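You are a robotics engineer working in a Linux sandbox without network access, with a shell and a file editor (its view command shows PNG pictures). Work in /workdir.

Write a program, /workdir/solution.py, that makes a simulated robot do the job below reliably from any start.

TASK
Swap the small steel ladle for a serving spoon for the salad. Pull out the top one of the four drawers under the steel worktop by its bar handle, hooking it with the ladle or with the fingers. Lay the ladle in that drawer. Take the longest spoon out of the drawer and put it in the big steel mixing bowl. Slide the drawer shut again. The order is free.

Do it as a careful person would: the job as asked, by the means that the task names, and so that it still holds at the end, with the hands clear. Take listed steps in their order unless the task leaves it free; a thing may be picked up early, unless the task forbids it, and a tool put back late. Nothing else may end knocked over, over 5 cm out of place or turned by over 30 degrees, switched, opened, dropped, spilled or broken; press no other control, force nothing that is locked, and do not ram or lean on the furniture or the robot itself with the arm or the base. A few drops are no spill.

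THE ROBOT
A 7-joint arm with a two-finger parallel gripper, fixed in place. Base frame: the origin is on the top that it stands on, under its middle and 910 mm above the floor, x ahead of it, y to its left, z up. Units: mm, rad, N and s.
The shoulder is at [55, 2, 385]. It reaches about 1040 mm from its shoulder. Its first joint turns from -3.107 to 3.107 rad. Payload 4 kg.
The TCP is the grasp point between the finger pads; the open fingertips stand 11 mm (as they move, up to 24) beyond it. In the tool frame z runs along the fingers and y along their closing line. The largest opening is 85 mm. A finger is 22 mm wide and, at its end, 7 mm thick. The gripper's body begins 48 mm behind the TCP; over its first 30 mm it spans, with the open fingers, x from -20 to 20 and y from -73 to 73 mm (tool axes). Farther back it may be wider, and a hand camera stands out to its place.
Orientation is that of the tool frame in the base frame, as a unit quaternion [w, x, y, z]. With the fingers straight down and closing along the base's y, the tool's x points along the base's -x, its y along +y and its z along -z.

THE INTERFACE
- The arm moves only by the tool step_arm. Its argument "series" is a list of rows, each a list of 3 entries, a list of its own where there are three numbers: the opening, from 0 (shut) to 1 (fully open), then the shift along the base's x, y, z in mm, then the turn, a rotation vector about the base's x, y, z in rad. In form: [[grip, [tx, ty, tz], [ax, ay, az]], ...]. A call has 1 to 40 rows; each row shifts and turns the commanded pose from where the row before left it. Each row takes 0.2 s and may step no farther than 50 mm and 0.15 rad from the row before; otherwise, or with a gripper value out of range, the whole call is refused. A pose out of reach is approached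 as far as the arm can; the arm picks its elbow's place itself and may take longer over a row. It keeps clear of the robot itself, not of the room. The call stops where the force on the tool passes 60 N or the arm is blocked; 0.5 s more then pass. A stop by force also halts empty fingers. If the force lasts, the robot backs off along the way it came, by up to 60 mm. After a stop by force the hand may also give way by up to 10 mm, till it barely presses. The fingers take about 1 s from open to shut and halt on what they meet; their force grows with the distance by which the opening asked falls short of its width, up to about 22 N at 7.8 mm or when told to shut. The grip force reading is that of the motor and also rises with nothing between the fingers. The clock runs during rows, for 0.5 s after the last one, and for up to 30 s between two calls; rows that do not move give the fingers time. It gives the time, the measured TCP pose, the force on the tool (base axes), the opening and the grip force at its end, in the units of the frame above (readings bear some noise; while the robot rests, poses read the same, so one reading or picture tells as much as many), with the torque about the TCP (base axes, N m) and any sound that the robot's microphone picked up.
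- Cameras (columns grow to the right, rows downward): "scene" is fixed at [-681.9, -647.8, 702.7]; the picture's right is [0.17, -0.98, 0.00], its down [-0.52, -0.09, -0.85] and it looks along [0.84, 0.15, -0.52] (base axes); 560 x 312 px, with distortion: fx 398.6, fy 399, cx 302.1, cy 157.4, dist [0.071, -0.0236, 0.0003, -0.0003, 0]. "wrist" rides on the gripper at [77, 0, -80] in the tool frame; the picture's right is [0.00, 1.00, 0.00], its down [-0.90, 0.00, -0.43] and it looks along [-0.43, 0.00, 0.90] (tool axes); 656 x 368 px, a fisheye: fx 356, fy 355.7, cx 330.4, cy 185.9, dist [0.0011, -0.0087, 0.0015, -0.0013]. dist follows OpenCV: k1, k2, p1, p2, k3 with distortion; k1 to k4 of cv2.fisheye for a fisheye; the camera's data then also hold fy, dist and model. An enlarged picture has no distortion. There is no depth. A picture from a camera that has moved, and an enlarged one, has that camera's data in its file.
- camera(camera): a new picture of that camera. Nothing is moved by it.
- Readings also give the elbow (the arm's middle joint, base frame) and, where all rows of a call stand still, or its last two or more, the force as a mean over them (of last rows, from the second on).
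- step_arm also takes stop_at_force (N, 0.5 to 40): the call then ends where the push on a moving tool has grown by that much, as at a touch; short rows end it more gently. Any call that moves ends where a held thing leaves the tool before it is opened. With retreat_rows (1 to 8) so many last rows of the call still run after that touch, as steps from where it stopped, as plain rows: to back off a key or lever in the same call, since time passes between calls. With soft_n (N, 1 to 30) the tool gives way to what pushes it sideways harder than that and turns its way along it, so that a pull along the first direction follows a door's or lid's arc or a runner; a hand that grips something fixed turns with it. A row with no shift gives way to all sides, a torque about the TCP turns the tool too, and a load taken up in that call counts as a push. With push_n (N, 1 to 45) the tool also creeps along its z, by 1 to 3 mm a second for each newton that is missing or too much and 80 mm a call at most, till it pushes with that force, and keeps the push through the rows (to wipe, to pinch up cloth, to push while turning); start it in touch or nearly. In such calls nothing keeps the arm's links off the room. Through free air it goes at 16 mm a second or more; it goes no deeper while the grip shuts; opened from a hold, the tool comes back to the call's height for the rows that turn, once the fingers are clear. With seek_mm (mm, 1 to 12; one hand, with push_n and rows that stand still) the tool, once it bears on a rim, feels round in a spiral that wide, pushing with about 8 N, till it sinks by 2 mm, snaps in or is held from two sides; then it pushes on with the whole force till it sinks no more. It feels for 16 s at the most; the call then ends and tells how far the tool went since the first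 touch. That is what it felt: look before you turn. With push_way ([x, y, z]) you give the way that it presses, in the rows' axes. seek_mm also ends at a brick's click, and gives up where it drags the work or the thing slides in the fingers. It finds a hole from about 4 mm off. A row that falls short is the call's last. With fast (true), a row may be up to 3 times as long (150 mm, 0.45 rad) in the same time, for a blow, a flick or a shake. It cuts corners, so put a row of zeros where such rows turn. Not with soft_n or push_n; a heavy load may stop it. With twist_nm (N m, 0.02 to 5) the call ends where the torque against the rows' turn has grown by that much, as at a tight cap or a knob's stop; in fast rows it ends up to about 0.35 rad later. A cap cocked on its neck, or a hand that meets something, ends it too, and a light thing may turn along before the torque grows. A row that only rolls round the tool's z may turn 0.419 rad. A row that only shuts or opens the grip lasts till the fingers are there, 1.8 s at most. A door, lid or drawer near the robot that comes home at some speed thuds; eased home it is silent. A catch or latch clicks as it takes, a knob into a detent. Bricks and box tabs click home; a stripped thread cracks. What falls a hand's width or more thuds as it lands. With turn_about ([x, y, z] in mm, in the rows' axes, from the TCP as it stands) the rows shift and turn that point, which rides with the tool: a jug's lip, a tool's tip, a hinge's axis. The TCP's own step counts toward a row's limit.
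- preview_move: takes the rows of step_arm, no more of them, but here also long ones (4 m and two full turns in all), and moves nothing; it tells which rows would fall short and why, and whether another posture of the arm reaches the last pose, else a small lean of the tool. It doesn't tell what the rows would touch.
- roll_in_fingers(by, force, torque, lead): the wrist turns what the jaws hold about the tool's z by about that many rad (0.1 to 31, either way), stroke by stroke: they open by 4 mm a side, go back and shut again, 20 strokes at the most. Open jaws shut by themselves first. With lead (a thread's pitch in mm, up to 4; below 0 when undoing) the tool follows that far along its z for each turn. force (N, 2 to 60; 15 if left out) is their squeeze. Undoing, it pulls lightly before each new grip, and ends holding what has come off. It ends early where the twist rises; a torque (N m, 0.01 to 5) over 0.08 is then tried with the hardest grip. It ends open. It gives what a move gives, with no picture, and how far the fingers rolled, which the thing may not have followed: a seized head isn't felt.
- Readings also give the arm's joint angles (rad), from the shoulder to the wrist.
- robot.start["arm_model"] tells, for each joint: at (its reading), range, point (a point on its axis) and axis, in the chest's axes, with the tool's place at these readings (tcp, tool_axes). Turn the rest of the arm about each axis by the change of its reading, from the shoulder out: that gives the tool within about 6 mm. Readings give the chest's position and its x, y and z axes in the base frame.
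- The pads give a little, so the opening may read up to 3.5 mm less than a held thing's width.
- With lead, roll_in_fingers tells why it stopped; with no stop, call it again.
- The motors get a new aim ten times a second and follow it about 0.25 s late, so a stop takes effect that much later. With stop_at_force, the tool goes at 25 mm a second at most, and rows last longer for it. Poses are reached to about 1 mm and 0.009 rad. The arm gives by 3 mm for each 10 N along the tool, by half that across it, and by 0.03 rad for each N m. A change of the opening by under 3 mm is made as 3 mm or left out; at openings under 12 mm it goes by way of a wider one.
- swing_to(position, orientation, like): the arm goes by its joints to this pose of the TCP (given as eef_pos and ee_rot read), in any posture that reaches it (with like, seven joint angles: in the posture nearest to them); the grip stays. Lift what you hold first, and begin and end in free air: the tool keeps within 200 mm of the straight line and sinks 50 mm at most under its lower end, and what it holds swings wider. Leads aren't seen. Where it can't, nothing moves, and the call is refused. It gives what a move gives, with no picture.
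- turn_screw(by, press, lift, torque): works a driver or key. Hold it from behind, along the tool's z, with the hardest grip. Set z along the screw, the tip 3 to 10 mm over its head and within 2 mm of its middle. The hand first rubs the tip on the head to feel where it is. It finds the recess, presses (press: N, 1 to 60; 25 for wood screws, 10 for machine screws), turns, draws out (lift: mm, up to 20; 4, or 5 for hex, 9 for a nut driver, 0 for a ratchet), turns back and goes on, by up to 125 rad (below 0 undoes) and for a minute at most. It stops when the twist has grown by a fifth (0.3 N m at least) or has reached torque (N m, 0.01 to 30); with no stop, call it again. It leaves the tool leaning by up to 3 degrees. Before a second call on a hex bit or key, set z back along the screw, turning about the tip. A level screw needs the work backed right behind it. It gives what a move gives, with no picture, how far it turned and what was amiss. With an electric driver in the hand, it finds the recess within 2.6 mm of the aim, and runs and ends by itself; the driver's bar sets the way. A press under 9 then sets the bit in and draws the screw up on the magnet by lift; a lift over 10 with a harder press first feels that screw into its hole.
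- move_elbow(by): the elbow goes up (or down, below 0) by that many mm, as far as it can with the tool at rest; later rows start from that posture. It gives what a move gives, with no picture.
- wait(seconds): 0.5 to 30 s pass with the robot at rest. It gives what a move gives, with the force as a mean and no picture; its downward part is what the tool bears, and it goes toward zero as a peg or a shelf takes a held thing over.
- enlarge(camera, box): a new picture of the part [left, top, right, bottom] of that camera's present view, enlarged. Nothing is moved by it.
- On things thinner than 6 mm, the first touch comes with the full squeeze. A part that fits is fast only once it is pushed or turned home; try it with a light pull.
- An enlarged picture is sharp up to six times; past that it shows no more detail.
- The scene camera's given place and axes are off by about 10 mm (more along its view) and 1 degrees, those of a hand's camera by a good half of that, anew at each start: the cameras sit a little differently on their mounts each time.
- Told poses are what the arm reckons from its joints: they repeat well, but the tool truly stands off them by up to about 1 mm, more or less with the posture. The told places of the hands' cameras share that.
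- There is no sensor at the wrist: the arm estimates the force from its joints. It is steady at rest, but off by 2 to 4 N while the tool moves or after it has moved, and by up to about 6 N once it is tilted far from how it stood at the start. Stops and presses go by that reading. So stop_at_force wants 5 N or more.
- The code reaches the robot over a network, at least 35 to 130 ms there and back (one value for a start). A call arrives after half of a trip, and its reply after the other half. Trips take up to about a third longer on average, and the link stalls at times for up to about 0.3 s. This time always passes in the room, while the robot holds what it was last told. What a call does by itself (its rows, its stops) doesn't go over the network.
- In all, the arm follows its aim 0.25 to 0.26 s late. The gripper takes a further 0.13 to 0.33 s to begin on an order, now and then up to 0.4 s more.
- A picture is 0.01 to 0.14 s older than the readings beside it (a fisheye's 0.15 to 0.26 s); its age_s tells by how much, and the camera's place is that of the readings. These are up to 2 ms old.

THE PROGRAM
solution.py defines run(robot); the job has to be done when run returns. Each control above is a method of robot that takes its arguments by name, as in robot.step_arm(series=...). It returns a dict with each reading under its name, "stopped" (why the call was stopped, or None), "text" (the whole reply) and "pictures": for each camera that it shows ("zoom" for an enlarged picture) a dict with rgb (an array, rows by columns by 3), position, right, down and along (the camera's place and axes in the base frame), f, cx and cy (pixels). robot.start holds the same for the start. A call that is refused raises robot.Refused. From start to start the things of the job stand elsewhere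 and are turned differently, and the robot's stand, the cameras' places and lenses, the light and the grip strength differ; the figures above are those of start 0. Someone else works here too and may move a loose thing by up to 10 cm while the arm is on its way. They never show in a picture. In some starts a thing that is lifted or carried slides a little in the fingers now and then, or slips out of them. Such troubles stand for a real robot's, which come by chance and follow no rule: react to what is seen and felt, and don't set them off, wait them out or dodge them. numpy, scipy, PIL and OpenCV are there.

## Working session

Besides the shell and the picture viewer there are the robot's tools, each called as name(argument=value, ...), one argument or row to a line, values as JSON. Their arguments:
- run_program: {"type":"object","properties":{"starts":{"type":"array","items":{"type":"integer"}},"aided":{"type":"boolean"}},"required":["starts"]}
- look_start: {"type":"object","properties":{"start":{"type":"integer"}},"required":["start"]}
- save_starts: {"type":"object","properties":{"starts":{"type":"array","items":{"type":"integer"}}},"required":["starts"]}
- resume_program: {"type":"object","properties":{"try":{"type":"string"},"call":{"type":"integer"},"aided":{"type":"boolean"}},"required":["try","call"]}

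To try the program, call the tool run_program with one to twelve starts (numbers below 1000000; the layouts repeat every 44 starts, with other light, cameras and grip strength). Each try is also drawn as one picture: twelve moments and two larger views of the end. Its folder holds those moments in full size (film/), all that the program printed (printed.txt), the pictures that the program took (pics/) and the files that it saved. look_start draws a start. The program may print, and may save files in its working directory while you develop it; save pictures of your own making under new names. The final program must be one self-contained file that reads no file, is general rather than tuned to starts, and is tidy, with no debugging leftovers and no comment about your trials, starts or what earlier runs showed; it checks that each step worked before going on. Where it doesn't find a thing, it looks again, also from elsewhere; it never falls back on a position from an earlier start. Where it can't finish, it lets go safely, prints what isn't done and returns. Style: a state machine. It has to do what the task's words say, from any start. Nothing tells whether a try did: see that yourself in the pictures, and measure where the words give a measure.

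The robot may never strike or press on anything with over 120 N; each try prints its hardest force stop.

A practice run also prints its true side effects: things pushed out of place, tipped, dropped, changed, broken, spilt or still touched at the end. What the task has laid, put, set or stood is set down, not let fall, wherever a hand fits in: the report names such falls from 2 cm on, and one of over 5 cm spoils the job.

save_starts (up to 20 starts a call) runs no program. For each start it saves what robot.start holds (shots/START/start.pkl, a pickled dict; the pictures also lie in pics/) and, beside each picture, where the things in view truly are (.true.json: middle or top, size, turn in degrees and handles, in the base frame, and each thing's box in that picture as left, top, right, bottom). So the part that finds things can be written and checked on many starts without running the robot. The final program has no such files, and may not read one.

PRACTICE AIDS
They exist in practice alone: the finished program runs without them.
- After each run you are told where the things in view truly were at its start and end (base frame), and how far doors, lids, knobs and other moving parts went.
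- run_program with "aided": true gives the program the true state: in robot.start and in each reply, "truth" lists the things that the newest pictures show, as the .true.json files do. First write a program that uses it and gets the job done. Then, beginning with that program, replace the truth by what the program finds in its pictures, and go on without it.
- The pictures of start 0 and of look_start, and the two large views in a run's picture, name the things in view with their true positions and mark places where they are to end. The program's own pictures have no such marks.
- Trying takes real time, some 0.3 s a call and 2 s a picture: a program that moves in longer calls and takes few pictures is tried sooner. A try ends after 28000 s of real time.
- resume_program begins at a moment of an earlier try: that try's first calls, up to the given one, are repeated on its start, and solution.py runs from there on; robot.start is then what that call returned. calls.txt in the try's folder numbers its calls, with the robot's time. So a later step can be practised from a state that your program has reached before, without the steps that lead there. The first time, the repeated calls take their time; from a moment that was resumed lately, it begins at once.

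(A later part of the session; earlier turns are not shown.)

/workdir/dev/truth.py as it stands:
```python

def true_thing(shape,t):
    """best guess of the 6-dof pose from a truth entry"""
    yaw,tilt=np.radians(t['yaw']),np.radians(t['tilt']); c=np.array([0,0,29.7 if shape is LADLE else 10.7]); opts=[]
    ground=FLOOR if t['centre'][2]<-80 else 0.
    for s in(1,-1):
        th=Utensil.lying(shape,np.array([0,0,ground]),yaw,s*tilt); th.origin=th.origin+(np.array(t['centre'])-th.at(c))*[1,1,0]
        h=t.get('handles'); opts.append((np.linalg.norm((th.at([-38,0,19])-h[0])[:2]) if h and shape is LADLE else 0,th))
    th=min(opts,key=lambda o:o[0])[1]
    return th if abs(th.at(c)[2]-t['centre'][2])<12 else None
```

View /workdir/dev/m.png

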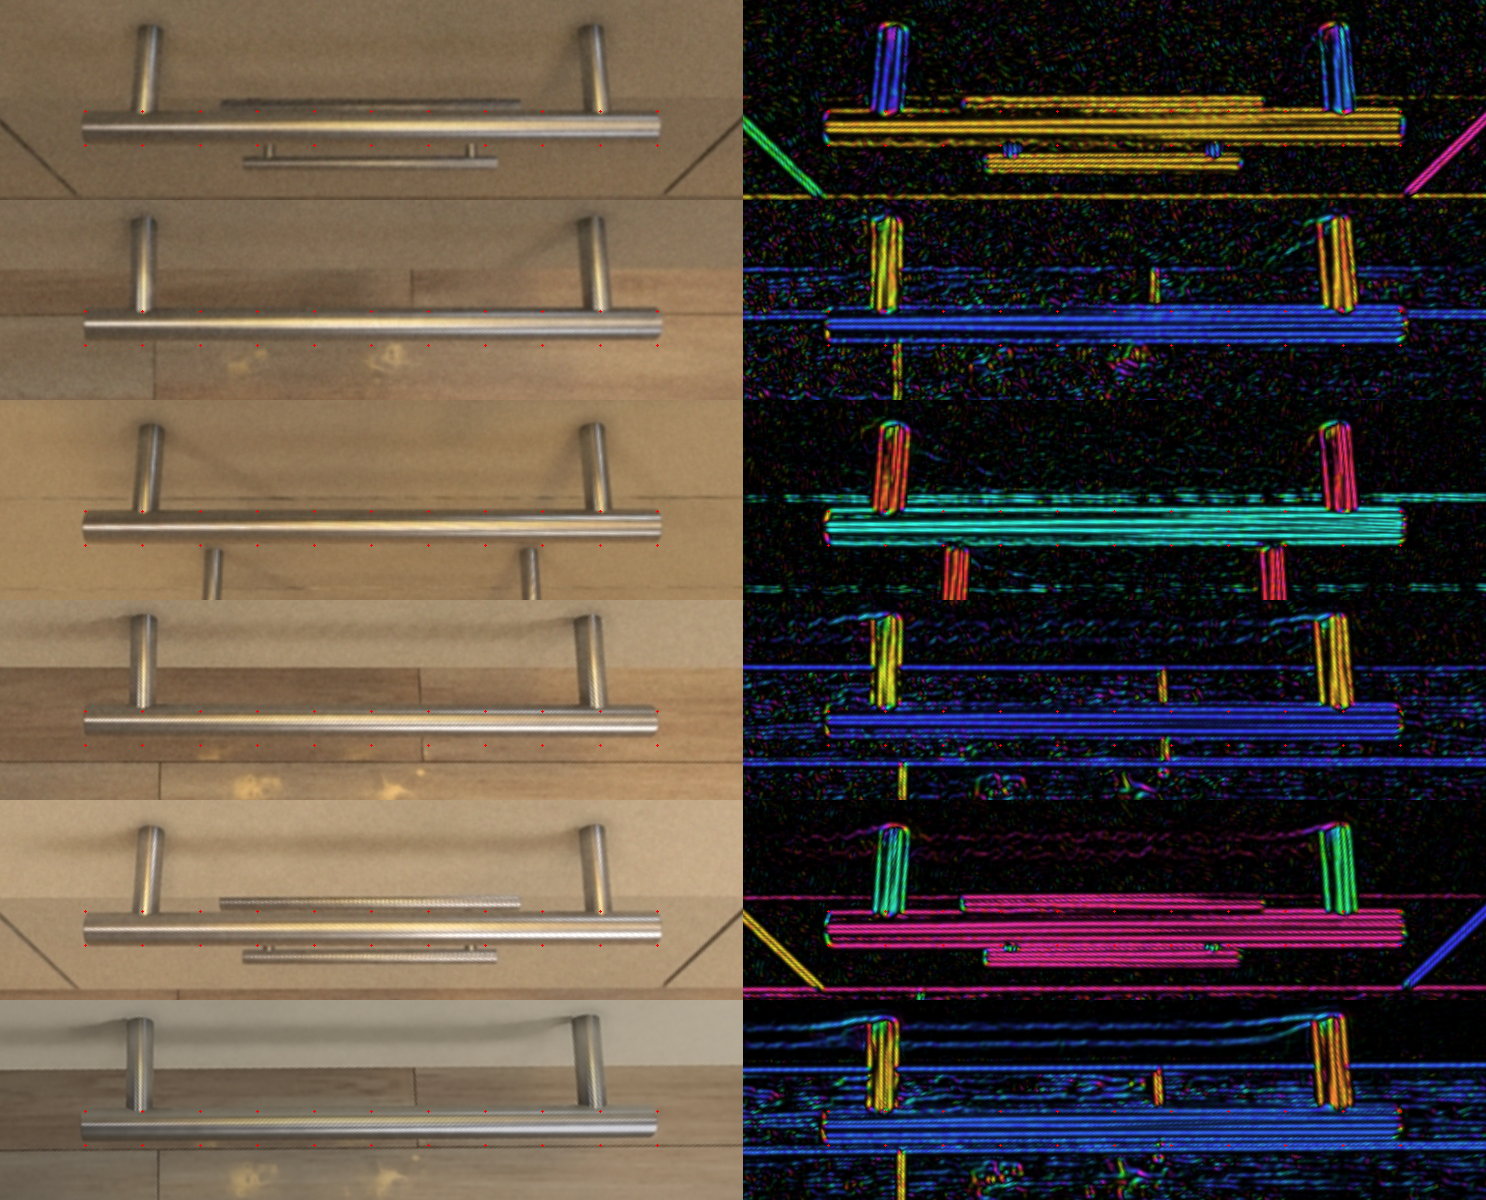

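```bash
cd /workdir; ls; ls dev runs; wc -l dev/*.py; cat dev/build.sh; cat dev/p_motion.py
```

```text
dev
pics
runs
shots
solution.py
start0
dev:
R8
aid1.py
base.py
build.sh
chk.py
collect.py
ev.py
fake.py
kf.py
lib.py
m.png
m1.png
m2.png
m3.png
mont.py
overview.py
p_job.py
p_motion.py
p_plan.py
p_plan_old.py
p_plan_v2.py
p_see.py
probe.py
probe2.py
show.py
spy.py
t_plan.py
t_pull.py
truth.py
vis.py
wrap.py

runs:
002_start1
005_start2
006_start2
007_start30
008_start25
009_start4
009_start7
010_start0
010_start18
010_start22
010_start23
010_start24
010_start28
010_start32
010_start37
010_start38
010_start39
010_start4
010_start9
011_start0
011_start24
012_start25
013_start25
014_start25
015_start24
015_start4
016_start4
017_start4
018_start0
018_start28
018_start30
018_start37
018_start7
019_start0
019_start18
019_start24
019_start28
020_start44
020_start45
020_start46
020_start66
020_start68
020_start72
020_start74
020_start87
   100 dev/aid1.py
    37 dev/base.py
    19 dev/chk.py
    59 dev/collect.py
    26 dev/ev.py
    38 dev/fake.py
    19 dev/kf.py
    49 dev/lib.py
    15 dev/mont.py
    15 dev/overview.py
   420 dev/p_job.py
   256 dev/p_motion.py
   341 dev/p_plan.py
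   129 dev/p_plan_old.py
   293 dev/p_plan_v2.py
   390 dev/p_see.py
    16 dev/probe.py
    12 dev/probe2.py
     5 dev/show.py
    24 dev/spy.py
    22 dev/t_plan.py
    24 dev/t_pull.py
    10 dev/truth.py
    28 dev/vis.py
   108 dev/wrap.py
  2455 total
#!/bin/bash
# usage: build.sh truth|shadow|real|final
cd /workdir
if [ "$1" = final ]; then cat dev/p_motion.py dev/p_plan.py dev/p_see.py dev/p_job.py > solution.py
else (cat dev/p_motion.py dev/p_plan.py dev/p_see.py dev/p_job.py; echo "MODE='$1'"; cat dev/truth.py dev/wrap.py) > solution.py; fi
python -c "compile(open('solution.py').read(),'s','exec')"
import collections
import contextlib
import copy
import enum
import functools
import itertools

import cv2
import numpy as np
from scipy import ndimage, optimize
from scipy.spatial.transform import Rotation

UP = np.array([0.0, 0.0, 1.0])
FULL_OPENING = 85.0
EMPTY = 0.8                 # shut fingers that read less than this hold nothing
CAMERA_PLACE = np.array([77.0, 0.0, -80.2])
CAMERA_AXES = np.array([[0.0, -0.9025, -0.4307], [1.0, 0.0, 0.0], [0.0, -0.4307, 0.9025]])


class Trouble(Exception):
    """A step did not work."""


# ---------------------------------------------------------------- geometry

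def unit(v):
    v = np.asarray(v, float)
    return v / np.linalg.norm(v)


def level(v):
    """The horizontal unit vector under v."""
    return unit([v[0], v[1], 0.0])


def heading(angle):
    return np.array([np.cos(angle), np.sin(angle), 0.0])


def turn(axis, angle):
    return Rotation.from_rotvec(unit(axis) * angle).as_matrix()


def axes_from(z, x):
    """Right-handed axes with this z, and with x as near as it can be to the given one."""
    z = unit(z)
    x = unit(x - z * np.dot(x, z))
    return np.column_stack([x, np.cross(z, x), z])


def camera_pose(eye, along, top):
    """The tool pose from which the hand camera at eye looks that way over the fingers, its picture's top towards top."""
    along = unit(along)
    down = unit(along * np.dot(top, along) - top)
    R = np.column_stack([np.cross(down, along), down, along]) @ turn([1, 0, 0], -0.13) @ CAMERA_AXES.T
    return eye - R @ CAMERA_PLACE, R


def between(poses, step):
    """Poses about step mm apart on the straight moves from each of the poses to the next."""
    for (p0, R0), (p, R) in zip(poses, poses[1:]):
        spin = Rotation.from_matrix(R @ R0.T).as_rotvec()
        count = int(max(np.linalg.norm(p - p0), 150 * np.linalg.norm(spin)) / step) + 1
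        for share in np.arange(1, count + 1) / count:
            yield p0 + share * (p - p0), Rotation.from_rotvec(share * spin).as_matrix() @ R0


def grid(*ranges):
    """All combinations of values from these ranges, as rows."""
    return np.stack(np.meshgrid(*(np.arange(*r) for r in ranges), indexing="ij"), axis=-1).reshape(-1, len(ranges))


class Frame:
    """The counter's frame: x to the right along its edge, y into it, z up."""

    def __init__(self, origin, inward):
        self.origin = np.array([origin[0], origin[1], 0.0])
        self.y = level(inward)
        self.x = np.cross(self.y, UP)
        self.axes = np.column_stack([self.x, self.y, UP])

    def at(self, x, y, z):
        return self.origin + self.axes @ np.array([x, y, z], float)

    def local(self, points):
        return (np.asarray(points, float) - self.origin) @ self.axes


# ---------------------------------------------------------------- the hand's shape

def tip_reach(opening):
    """How far the fingertips stand beyond the TCP."""
    return 24.0 - 13.0 * (opening / FULL_OPENING) ** 2


def hand_balls(p, R, opening):
    """Centres and radii of balls that outline fingers, gripper, camera and wrist."""
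    half, tip = opening / 2, tip_reach(opening)
    share = opening / FULL_OPENING
    mirrored = [(7.5, half + 3.5, tip - 3.5, 3.5), (7, half + 5, tip - 20, 5), (13, half + 8, tip - 45, 6),
                (6, half + 25, tip - 51, 7), (4, half / 2 + 41, -47 - 17 * share, 7),
                (4, 56 + 6 * share, -64 - 23 * share, 7), (0, 20, -65, 19)]
    balls = [(sx * x, sy * y, z, r) for x, y, z, r in mirrored for sx in (-1, 1) for sy in (-1, 1)]
    balls += [(36 * np.cos(a), 36 * np.sin(a), -87, 6) for a in np.arange(12) * np.pi / 6]
    balls += [(x, y, z, 7) for x in (-46, 89) for y in (-10, 10) for z in (-88, -110)]
    balls += [(65, 0, z, 15) for z in (-96, -130, -175)]
    balls += [(0, 0, z, r) for z, r in ((-122, 42), (-165, 44), (-210, 46), (-260, 48), (-310, 52))]
    balls = np.array(balls, float)
    return p + balls[:, :3] @ R.T, balls[:, 3]


def lowest_point(p, R, opening):
    centres, radii = hand_balls(p, R, opening)
    return (centres[:, 2] - radii).min()


def box_distance(points, low, high):
    beyond = np.maximum(np.asarray(low) - points, points - np.asarray(high))
    return np.linalg.norm(np.maximum(beyond, 0), axis=1) + np.minimum(beyond.max(axis=1), 0)


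def segment_distance(points, a, b):
    share = np.clip((points - a) @ (b - a) / np.dot(b - a, b - a), 0, 1)
    return np.linalg.norm(points - a - share[:, None] * (b - a), axis=1)


# ---------------------------------------------------------------- the arm

class Arm:
    """Moves the tool and keeps the newest readings."""

    def __init__(self, robot):
        self.robot = robot
        model = robot.start["arm_model"]
        points = np.array(model["point"])
        self.shoulder = np.array([*points[0, :2], points[1, 2]]) + robot.start["chest position"]
        self.upper = np.linalg.norm(points[3] - points[1])
        self.fore = np.linalg.norm(points[5] - points[3])
        self.hand = np.linalg.norm(np.array(model["tcp"]) - points[5])
        self.limits = np.array(model["range"])
        self.grip = min(robot.start["opening"] / FULL_OPENING, 1.0)
        self.held = None        # the utensil between the fingers, in tool axes
        self.note(robot.start)

    def note(self, reply):
        w, x, y, z = reply["ee_rot"]
        self.p = np.array(reply["eef_pos"], float)
        self.R = Rotation.from_quat([x, y, z, w]).as_matrix()
        self.joints = np.array(reply["joint angles"])
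        self.opening = reply["opening"]
        self.stopped = reply["stopped"]
        if self.held is not None and self.opening < EMPTY:
            name, self.held = self.held.shape.name, None
            raise Trouble(f"the {name} is not between the fingers")

    def posture(self, p, R, spare=10.0):
        """Joint angles that reach the pose with the elbow up, or None."""
        wrist = p - self.hand * R[:, 2] - self.shoulder
        distance = np.linalg.norm(wrist)
        if not 290 < distance < self.upper + self.fore - spare or np.hypot(*wrist[:2]) < 150:
            return None
        bend = np.arccos((distance ** 2 - self.upper ** 2 - self.fore ** 2) / (2 * self.upper * self.fore))
        swing = np.arctan2(wrist[1], wrist[0])
        lean = (np.arctan2(np.hypot(*wrist[:2]), wrist[2])
                - np.arctan2(self.fore * np.sin(bend), self.upper + self.fore * np.cos(bend)))
        rest = (turn(UP, swing) @ turn([0, 1, 0], lean + bend)).T @ R @ np.diag([-1.0, -1.0, 1.0])
        joints = np.array([swing, lean, 0.0, bend, -np.arctan2(rest[1, 2], rest[0, 2]),
                           np.arccos(np.clip(rest[2, 2], -1, 1)), -np.arctan2(rest[2, 1], -rest[2, 0])])
        within = np.all(joints > self.limits[:, 0] + 0.1) and np.all(joints < self.limits[:, 1] - 0.1)
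        return joints if within and joints[5] > 0.25 and abs(joints[4]) < 2.4 and abs(joints[6]) < 2.65 else None

    def reaches(self, *poses, spare=10.0):
        """Whether all these poses can be reached one after another without the wrist unwinding."""
        postures = [self.posture(p, R, spare) for p, R in poses]
        return (all(q is not None for q in postures)
                and all(np.abs(a - b).max() < 1.5 for a, b in zip(postures, postures[1:])))

    def raised(self, p, R, height):
        """The point over p at this height or more, drawn in towards the robot as far as the reach demands; or None."""
        if p[2] >= height:
            return p
        points = (p + (height - p[2]) * UP - back * level(p - self.shoulder) for back in range(0, 201, 25))
        return next((point for point in points if self.reaches((point, R), spare=5)), None)

    def balls(self, p, R, opening):
        """Centres and radii of balls that outline the hand and, with the elbow up, the forearm."""
        centres, radii = hand_balls(p, R, opening)
        wrist = p - self.hand * R[:, 2]
        distance, way = np.linalg.norm(wrist - self.shoulder), unit(wrist - self.shoulder)
        along = min((distance ** 2 + self.upper ** 2 - self.fore ** 2) / (2 * distance), self.upper)
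        elbow = self.shoulder + along * way + np.sqrt(max(self.upper ** 2 - along ** 2, 0)) * axes_from(way, UP)[:, 0]
        shares = np.linspace(0.15, 1, 6)
        return np.vstack([centres, wrist + np.outer(shares, elbow - wrist)]), np.append(radii, 50 + 20 * shares)

    def tool_axes(self, joints):
        R = np.eye(3)
        for axis, angle in zip([UP, (0, 1, 0), -UP, (0, 1, 0), -UP, (0, 1, 0), -UP], joints):
            R = R @ turn(axis, angle)
        return R @ np.diag([-1.0, -1.0, 1.0])

    def follow(self, poses, step=40.0, start=None, **options):
        """Goes through the poses on straight lines; True if nothing stopped it.

        A tool under load stands off its commanded pose: start then gives that pose.
        """
        rows, (p0, R0) = [], start or (self.p, self.R)
        for p, R in poses:
            shift, spin = p - p0, Rotation.from_matrix(R @ R0.T).as_rotvec()
            count = int(max(np.linalg.norm(shift) / step, np.linalg.norm(spin) / min(0.13, step / 200))) + 1
            rows += [[self.grip, (shift / count).tolist(), (spin / count).tolist()]] * count
            p0, R0 = p, R
        rows += [[self.grip, [0, 0, 0], [0, 0, 0]]] * 2
        for first in range(0, len(rows), 40):
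            self.note(self.robot.step_arm(series=rows[first:first + 40], **options))
            if self.stopped:
                return False
        return True

    def miss(self, p, R):
        """How far the tool is off a pose, with a turn counted at 100 mm a radian."""
        return np.linalg.norm(self.p - p) + 100 * Rotation.from_matrix(R @ self.R.T).magnitude()

    def line(self, p, R=None, step=40.0):
        """A straight move through free air."""
        R = self.R if R is None else R
        for _ in range(2):
            if self.follow([(p, R)], step) and self.miss(p, R) < 6:
                return
            if self.stopped and "force" in self.stopped:
                break
        raise Trouble(f"the arm fell short of its aim ({self.stopped or 'out of reach'})")

    def sweep(self, start, joints, p, R, angle_step):
        """Poses on the straight line to a pose, with the wrist turning the way that its joints allow."""
        change = self.posture(p, R, spare=2.0) - joints
        shares = np.linspace(0, 1, 2 + int(np.abs(change).max() / angle_step))[1:-1]
        return [(start + s * (p - start), self.tool_axes(joints + s * change)) for s in shares] + [(p, R)]

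    def travel(self, p, R, step=40.0):
        """A long straight move through free air."""
        goal = self.posture(p, R, spare=2.0)
        if goal is None:
            raise Trouble("a pose is out of reach")
        if not self.follow(self.sweep(self.p, self.joints, p, R, 0.4), step) and "force" in self.stopped:
            raise Trouble("the arm met something on its way")
        if self.miss(p, R) > 6 or np.abs(self.joints - goal).max() > 0.8:
            x, y, z, w = Rotation.from_matrix(R).as_quat()
            with contextlib.suppress(self.robot.Refused):
                self.note(self.robot.swing_to(position=p.tolist(), orientation=[w, x, y, z], like=goal.tolist()))
        if self.miss(p, R) > 6:
            self.line(p, R)

    def set_opening(self, opening):
        self.grip = float(np.clip(opening / FULL_OPENING, 0, 1))
        self.note(self.robot.step_arm(series=[[self.grip, [0, 0, 0], [0, 0, 0]]]))
        return self.opening
```

```bash
cd /workdir; cat dev/p_plan.py
```

```text
# ---------------------------------------------------------------- the things and the room

class Shape:
    """A utensil as it lies on its back: u runs towards its head, v across it and z up from the top.

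    The handle has rows of u, half width and z. The head is its rim, shrunk by some scale at each depth.
    grips are the u at which to take it, and rolls the ways in which it may lie, the likely ones first.
    """

    def __init__(self, name, handle, end, rim, inward, rings, grips, rolls):
        self.name, self.handle, self.rim, self.grips, self.rolls = name, np.array(handle, float), rim, grips, rolls
        middle = (rim.min(axis=0) + rim.max(axis=0)) / 2
        self.head = np.vstack([middle + scale * (rim - middle) + depth * np.array(inward) for depth, scale in rings])
        sides = self.sides(np.linspace(*self.handle[[0, -1], 0], 14))
        self.points = np.vstack([*sides, end, self.head[::max(len(rim) // 12, 1)]])
        self.tips = np.array([self.spine(self.handle[0, 0]), middle])

    def half_width(self, u):
        return np.interp(u, *self.handle[:, :2].T)

    def spine(self, u):
        return np.stack([u, 0 * u, np.interp(u, *self.handle[:, ::2].T)], axis=-1)

    def sides(self, u):
        return [self.spine(u) + np.outer(self.half_width(u), [0, side, 0]) for side in (1, -1)]


def circle(centre, normal, radius):
    angles = np.linspace(0, 2 * np.pi, 49)
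    return centre + radius * np.column_stack([np.cos(angles), np.sin(angles)]) @ axes_from(normal, [1, 0, 0])[:, :2].T


def mirrored(half):
    """The closed curve made of this half and its mirror image."""
    half = np.array(half, float)
    return np.vstack([half, half[::-1] * [1, -1, 1], half[:1]])


LADLE = Shape("ladle", [(-86, 9.6, 28.6), (-50, 7.1, 21), (0, 5.1, 8.5), (35, 4.4, 4), (58, 4.9, 4)],
              end=mirrored([(-100, 9, 13), (-91, 8, 0)]), rim=circle([73.5, 0, 29.5], [-0.96, 0, 0.28], 28.4),
              inward=(0.96, 0, -0.28), rings=((0, 1), (19, 0.845), (24.6, 0.49)),
              grips=(-15, -35, -55), rolls=((0,), (0.7, -0.7), (1.4, -1.4, 2.2, -2.2, 3.14)))
SPOON = Shape("spoon", [(-131, 6, 2), (-121, 8.1, 2.3), (-99, 7.5, 2.6), (-49, 6.1, 8), (0, 3.8, 15.5), (30, 3.2, 18.5),
                        (53, 4.8, 17)], end=mirrored([(-132, 4, 0), (-112, 8, 0)]),
              rim=mirrored([(61, 5.8, 12.6), (67, 16.5, 13), (77, 26.2, 13.5), (89, 29.1, 14.2), (103, 28.4, 15),
                            (117, 23.2, 16), (127, 17.6, 16.5), (135.5, 8, 17)]),
              inward=(0, 0, -1), rings=((0, 1), (7, 0.72), (12.5, 0.36), (14.5, 0.05)),
              grips=(12, 28, -8, -28, -48, -68), rolls=((0,), (3.14,)))


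class Utensil:
    """A shape at a place."""

    def __init__(self, shape, origin, axes):
        self.shape, self.origin, self.axes = shape, np.asarray(origin, float), axes

    @classmethod
    def lying(cls, shape, place, bearing, roll=0.0):
        """At rest on a level top, the middle of its handle over this place and its head towards this bearing."""
        rolled = turn([1, 0, 0], roll)
        points = shape.points @ rolled.T
        a, b = (part[part[:, 2].argmin()] for part in (points[points[:, 0] < 0], points[points[:, 0] > 0]))
        axes = turn(UP, bearing) @ turn([0, 1, 0], np.arctan2(b[2] - a[2], b[0] - a[0])) @ rolled
        return cls(shape, place - axes @ shape.spine(0.0) * [1, 1, 0] - (shape.points @ axes[2]).min() * UP, axes)

    def at(self, local):
        return self.origin + np.asarray(local) @ self.axes.T

    def ends(self):
        """The end of the handle and the middle of the head."""
        return self.at(self.shape.tips)

    def rest(self):
        """The place, bearing and roll of a lying utensil."""
        place = np.append(self.at(self.shape.spine(0.0))[:2], self.at(self.shape.points)[:, 2].min())
        return place, np.arctan2(self.axes[1, 0], self.axes[0, 0]), np.arctan2(*self.axes[2, 1:])

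    def in_tool(self, p, R):
        return Utensil(self.shape, R.T @ (self.origin - p), R.T @ self.axes)

    def carried(self, p, R):
        """Where a utensil given in tool axes is while the tool is at this pose."""
        return Utensil(self.shape, p + R @ self.origin, R @ self.axes)

    def tool_pose(self, goal):
        """The tool pose that brings a utensil given in tool axes to goal."""
        R = goal.axes @ self.axes.T
        return goal.origin - R @ self.origin, R


BOWL_RADIUS, BOWL_HEIGHT = 129.0, 125.0
BOWL_PROFILE = np.array([(0, 4), (55, 4), (80, 20), (100, 45), (114, 80), (123, 122), (130, 124)], float)
FLOOR, WALL_TOP, HALF_WIDTH, FRONT_WALL = -150.0, -73.0, 254.0, 74.0        # the inside of the shut top drawer
EDGE = 18.0                 # the worktop's edge, behind the shut drawer's bar
SHUT, UNLATCHED = 3.0, 120.0        # how far the drawer is out
HANDLE_OPENING = 32.0
PICK_OPENING = 36.0
CLOSING_STEPS = (PICK_OPENING, 27.0, 20.0)
HOVER = 130.0


class Room:
    """What is known of the furniture and the things, and how clear of it all the hand is."""

    def __init__(self, arm):
        self.arm = arm
        self.frame = None           # its origin lies over the middle of the shut drawer's handle
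        self.handle_height = None
        self.pulled = 0.0
        self.bowl = None
        self.ladle = None
        self.spoon_in_bowl = None

    def boxes(self):
        """Worktop, cabinet, the drawer's front, inner front and sides, and where other things stand on the top."""
        out = self.pulled
        return [((-2000, EDGE, -40), (2000, 900, 0)),
                ((-2000, 40, -900), (-HALF_WIDTH, 900, -40)),
                ((HALF_WIDTH, 40, -900), (2000, 900, -40)),
                ((-290, 40, -900), (290, 900, -160)),
                ((-290, 40 - out, -190), (290, 59 - out, -43)),
                ((-270, 40 - out, -190), (270, FRONT_WALL - out, WALL_TOP)),
                ((-270, 40 - out, -190), (-HALF_WIDTH, 40, WALL_TOP)),
                ((HALF_WIDTH, 40 - out, -190), (270, 40, WALL_TOP)),
                ((-2000, -20, 0), (2000, 900, 135)) if self.bowl is None else ((-2000, 400, 0), (2000, 900, 320))]

    def gaps(self, points, resting):
        """The distance of each point from the room; resting points may touch what things lie on."""
        local = self.frame.local(points)
        gaps = [box_distance(local, low, high) for low, high in self.boxes()]
        gaps[0] = np.where(resting & (local[:, 1] > EDGE) & (local[:, 2] > -10), np.inf, gaps[0])
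        gaps.append(np.where(resting | (local[:, 1] < 40 - self.pulled), np.inf, local[:, 2] - FLOOR))
        if self.bowl is not None:
            section = np.column_stack([np.hypot(*(points - self.bowl)[:, :2].T), points[:, 2]])
            gaps += [segment_distance(section, a, b) for a, b in zip(BOWL_PROFILE, BOWL_PROFILE[1:])]
        if self.spoon_in_bowl is not None:
            gaps.append(segment_distance(points, *self.spoon_in_bowl.ends()) - 15)
        return np.min(gaps, axis=0)

    def clearance(self, p, R, opening, held=None):
        """The gap between the room and the hand with what it holds."""
        centres, radii = self.arm.balls(p, R, opening)
        gap = (self.gaps(centres, radii < 5.5) - radii).min()
        if held is not None:
            gap = min(gap, self.gaps(held.carried(p, R).at(held.shape.points), np.array(True)).min())
        return float(gap)

    def headroom(self, p, R, opening, held=None):
        """The height of the hand and what it holds over the worktop, where other things may stand."""
        centres, radii = hand_balls(p, R, opening)
        points = centres - radii[:, None] * UP
        if held is not None:
            points = np.vstack([points, held.carried(p, R).at(held.shape.points)])
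        local = self.frame.local(points)
        return local[local[:, 1] > EDGE, 2].min(initial=np.inf)


# ---------------------------------------------------------------- planning

class HandleMoves:
    """Tool poses at the drawer's bar. slope turns the tool about the bar, lean tips it along the bar."""

    def __init__(self, arm, room):
        self.arm, self.room = arm, room
        self.side = np.sign(np.dot(room.frame.origin - arm.shoulder, room.frame.x))

    def way(self, lean, slope):
        frame = self.room.frame
        return frame.x * self.side * np.sin(lean) + (frame.y * np.sin(slope) - UP * np.cos(slope)) * np.cos(lean)

    def bar(self, offset, pulled):
        return self.room.frame.at(-offset * self.side, -pulled, self.room.handle_height)

    def pinch(self, lean, slope, pulled):
        """The bar between the pads, the upper finger behind it."""
        z = self.way(lean, slope)
        return self.bar(25, pulled) - 8 * z, axes_from(z, self.room.frame.x * self.side)

    def hook(self, pulled, gap=0.0):
        """The shut fingers between the bar and the drawer's front."""
        R = axes_from(self.way(0.45, np.interp(pulled, (140, 240), (0.3, 0.05))), -self.room.frame.y)
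        return self.bar(52, pulled) - (17 + gap) * R[:, 0] - 11 * R[:, 2], R

    def push(self, lean, pulled, gap=0.0):
        """The shut fingers against the bar's outer side."""
        R = axes_from(self.way(lean, np.interp(pulled, (120, 320), (0.45, 0.0))), -self.room.frame.y)
        return self.bar(78, pulled) + (17 + gap) * R[:, 0] - 8 * R[:, 2], R

    def pinch_angles(self, pulled):
        """The most upright pinch that clears the worktop and stays in reach up to pulled."""
        for lean, slope in itertools.product(np.radians(np.arange(25, 56, 5)), np.radians(np.arange(40, 76, 2.5))):
            p, R = self.pinch(lean, slope, self.room.pulled)
            if (self.room.clearance(p, R, HANDLE_OPENING) > 6
                    and self.arm.reaches((p - 100 * R[:, 2], R), (p, R), self.pinch(lean, slope, pulled))):
                return lean, slope
        raise Trouble("the drawer's handle is out of reach")

    def push_lean(self, pulled):
        """The most upright push that is in reach from a drawer this far out till it is shut, or None."""
        return next((lean for lean in (0.35, 0.52, 0.7) if self.arm.reaches(
            *(self.push(lean, out, gap=9) for out in np.linspace(pulled, -20, 8)), spare=4)), None)

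    def longest_pull(self):
        """How far the drawer can be drawn out and still be pushed back."""
        return next(pulled for pulled in np.arange(450.0, -1, -5)
                    if pulled == 0 or self.arm.reaches(self.hook(pulled), spare=4) and self.push_lean(pulled + 3))


def grasps(arm, room, thing):
    """Grasps across a handle with the fingertips just over the top that it lies on; the upright and roomy ones first."""
    shape, (place, bearing, _), options, tight = thing.shape, thing.rest(), [], []
    way = heading(bearing)
    for pitch, roll, camera_side in itertools.product(np.arange(-44, 45, 4), np.arange(-44, 45, 4), (1, -1)):
        R = axes_from(turn(way, np.radians(roll)) @ turn(np.cross(UP, way), np.radians(pitch)) @ -UP, way * camera_side)
        cost = abs(pitch) + 2.2 * abs(roll) + (shape is SPOON and camera_side == 1) * 40 - 4 * np.dot(R[:, 0], level(place))
        options += [(cost + 0.4 * abs(u - shape.grips[0]), float(u), R) for u in shape.grips]
    for _, u, R in sorted(options, key=lambda option: option[0]):
        p = thing.at(shape.spine(u)) - 12 * R[:, 2]
        if not arm.reaches((p, R)):
            continue
        lowest = min(lowest_point(p, R, opening) for opening in (CLOSING_STEPS[-1], 8))
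        p = p + R[:, 2] * (place[2] + 1.5 - lowest) / R[2, 2]
        deepest = max(np.dot(thing.at(side[0]) - p, R[:, 2]) for side in shape.sides(np.array([u])))
        if (deepest < tip_reach(8) - 4.5 and room.clearance(p, R, PICK_OPENING) > 4
                and arm.reaches((p - HOVER * R[:, 2], R), (p, R), (p + 50 * UP, R))):
            gap = min(room.clearance(p - back * R[:, 2], R, PICK_OPENING) for back in (0, 40, 80, HOVER))
            if gap > 8:
                yield p, R
            elif gap > 4:
                tight.append((p, R))
    yield from tight


def plan_lift(arm, room, held, p, R, height):
    """Tool poses that raise a held thing from where it lay, drawing it from under the worktop or the bowl first."""
    def clear(poses, gap):
        return all(room.clearance(*pose, 12, held) > gap for pose in between(poses, 15))

    frame, start, loose = room.frame, min(room.clearance(p, R, 12, held), 8) - 1, (p + 35 * UP, R)
    if not clear([(p, R), loose], start):
        return None
    for out, aside, tip in sorted(itertools.product(np.arange(0, 221, 20), (0, -30, 30, -70, 70), (0, 0.25, -0.25)),
                                  key=lambda option: option[0] + 2 * abs(option[1]) + 200 * abs(option[2])):
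        free = (p + (35 + 100 * abs(tip)) * UP - out * frame.y + aside * frame.x, turn(frame.x, tip) @ R)
        if room.clearance(*free, 12, held) > 10:
            top = (arm.raised(*free, height), free[1])
            if (top[0] is not None and arm.reaches((p, R), free, top, spare=4)
                    and clear([top, free], 10) and clear([free, loose], start)):
                return [loose, free, top]
    return None


@functools.lru_cache(maxsize=None)
def leaning_spoon(lean, roll, skew=0.0):
    """The spoon in a bowl at the origin: its handle just over the rim at +x, its head just over the inner wall."""
    axes = turn(UP, np.pi + skew) @ turn([0, 1, 0], lean) @ turn([1, 0, 0], roll)
    origins = [BOWL_RADIUS - 4, 0, BOWL_HEIGHT + 4] - SPOON.spine(np.arange(-125.0, 20)) @ axes.T
    x, y, z = np.moveaxis(origins[:, None] + SPOON.head @ axes.T, -1, 0)
    return Utensil(SPOON, origins[np.argmax(np.all(z > np.interp(np.hypot(x, y), *BOWL_PROFILE.T) + 2, axis=1))], axes)


def plan_lean(arm, room, held):
    """The tool pose that leans the spoon in the bowl with its handle out of the way, or None."""
    options, face_down = [], np.pi * (held.axes[2, 2] > 0)
    for lean, roll, bearing in itertools.product((0.67, 0.78), (0, 0.17, -0.17, 0.35, -0.35), np.arange(0, 6.28, 0.175)):
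        goal = leaning_spoon(lean, roll + face_down).carried(room.bowl, turn(UP, bearing))
        p, R = held.tool_pose(goal)
        joints, end = arm.posture(p, R, spare=4), goal.ends()[0]
        depth = room.frame.local(end)[1]
        if joints is None or depth > 370 or np.hypot(*(end - arm.shoulder)[:2]) < 140:
            continue
        near_ladle = 0 if room.ladle is None else max(260 - np.hypot(*(end - room.ladle.origin)[:2]), 0)
        cost = (12 * lean + 4 * abs(roll) + 0.5 * abs(joints[4]) + 2 * max(abs(joints[6]) - 2, 0) + max(0.8 - joints[3], 0)
                + 3 * max(0.6 - joints[5], 0) + (max(EDGE + 100 - depth, 0) + near_ladle) / 60)
        options.append((cost, p, R))
    for _, p, R in sorted(options, key=lambda option: option[0]):
        if (arm.reaches((p + 160 * UP, R), (p, R), (p - 110 * R[:, 2], R), spare=4)
                and all(room.clearance(p - back * R[:, 2], R, 30) > 10 for back in (0, 50, 110))):
            return p, R
    return None


def plan_lay(arm, room, held, roll, floor_map):
    """The tool pose that lays a held thing on a roomy part of the drawer's floor, with little turning."""
    frame, options = room.frame, []
    fingers = (grid((-11, 12, 22), (-25, 26, 50), (15, 16)) - held.origin) @ held.axes
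    places = grid((-230, 231, 10), (FRONT_WALL + 16 - room.pulled, EDGE - 20, 10), (FLOOR, FLOOR + 1))
    places = frame.origin + places @ frame.axes.T
    for bearing in np.arctan2(frame.x[1], frame.x[0]) + np.radians(np.arange(0, 360, 15)):
        turning = np.arccos(np.clip(np.dot(heading(bearing), level(arm.R @ held.axes[:, 0])), -1, 1))
        footprint = Utensil.lying(held.shape, np.zeros(3), bearing, roll).at(np.vstack([held.shape.points, fingers]))
        gaps = floor_map.gap(frame.local(places[:, None] + footprint)[..., :2]).min(axis=1)
        options += [(3 * turning - min(gap, 40) - gap / 10, bearing, place) for gap, place in zip(gaps, places) if gap > 4]
    for _, bearing, place in sorted(options, key=lambda option: option[0])[:3000]:
        p, R = held.tool_pose(Utensil.lying(held.shape, place, bearing, roll))
        over = (p + (130 - p[2]) * UP, R)
        if (arm.reaches(over, (p, R), (p - 120 * R[:, 2], R))
                and all(room.clearance(*pose, PICK_OPENING, held) > 10 for pose in between([(p, R), over], 25))
                and all(room.clearance(p - back * R[:, 2], R, FULL_OPENING) > 10 for back in (110, 120))
                and room.clearance(p - 60 * R[:, 2], R, PICK_OPENING) > 10 and plan_route(arm, room, *over, held)):
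            return p, R
    raise Trouble("there is no free place in the drawer")


def plan_view(arm, room, target, distance, way=-UP):
    """A tool pose from which the hand camera looks at target as nearly this way as it can."""
    out, options = level(target - arm.shoulder), []
    for lean, spin in itertools.product((0, 0.2, -0.2, 0.4, -0.4, 0.65, 0.9, 1.2), np.radians(np.arange(0, 360, 20))):
        along = unit(unit(way) + lean * out)
        p, R = camera_pose(target - distance * along, along, turn(along, spin) @ axes_from(along, UP + out)[:, 0])
        joints = arm.posture(p, R)
        if joints is not None:
            options.append((8 * abs(lean) + 0.6 * abs(joints[4]) + 0.25 * abs(joints[6] - arm.joints[6])
                            + 2 * max(0.7 - joints[5], 0), p, R))
    for _, p, R in sorted(options, key=lambda option: option[0]):
        if room.clearance(p, R, FULL_OPENING) > 30 and room.headroom(p, R, FULL_OPENING) > 90:
            return p, R
    return None


def plan_route(arm, room, p, R, held=None):
    """Poses to travel through to a pose: straight where that is clear, else up, over and down; or None."""
    def margins(poses):
        return np.min([(room.clearance(*pose, arm.opening, held), room.headroom(*pose, arm.opening, held))
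                       for pose in poses], axis=0)

    if not arm.reaches((p, R), spare=2):
        return None
    ends, routes = [(arm.p, arm.R), (p, R)], []
    for height in (-np.inf, 60, 130, 200, 270, 340, 410):
        start, goal = (arm.raised(*end, height) for end in ends)
        if start is None or goal is None:
            continue
        joints = arm.posture(start, arm.R, spare=4) if start[2] > arm.p[2] else arm.joints
        across = [(start, arm.R)] + arm.sweep(start, joints, goal, R, 0.15)
        routes.append((margins(between(ends[:1] + across + ends[1:], 25)), [(start, arm.R), (goal, R), (p, R)]))
        if np.all(routes[-1][0] > np.minimum(margins(ends) - 3, (25, 90))):
            return routes[-1][1]
    return next((route for margin, route in routes if np.all(margin > np.minimum(margins(ends) - 3, (10, 60)))), None)
```

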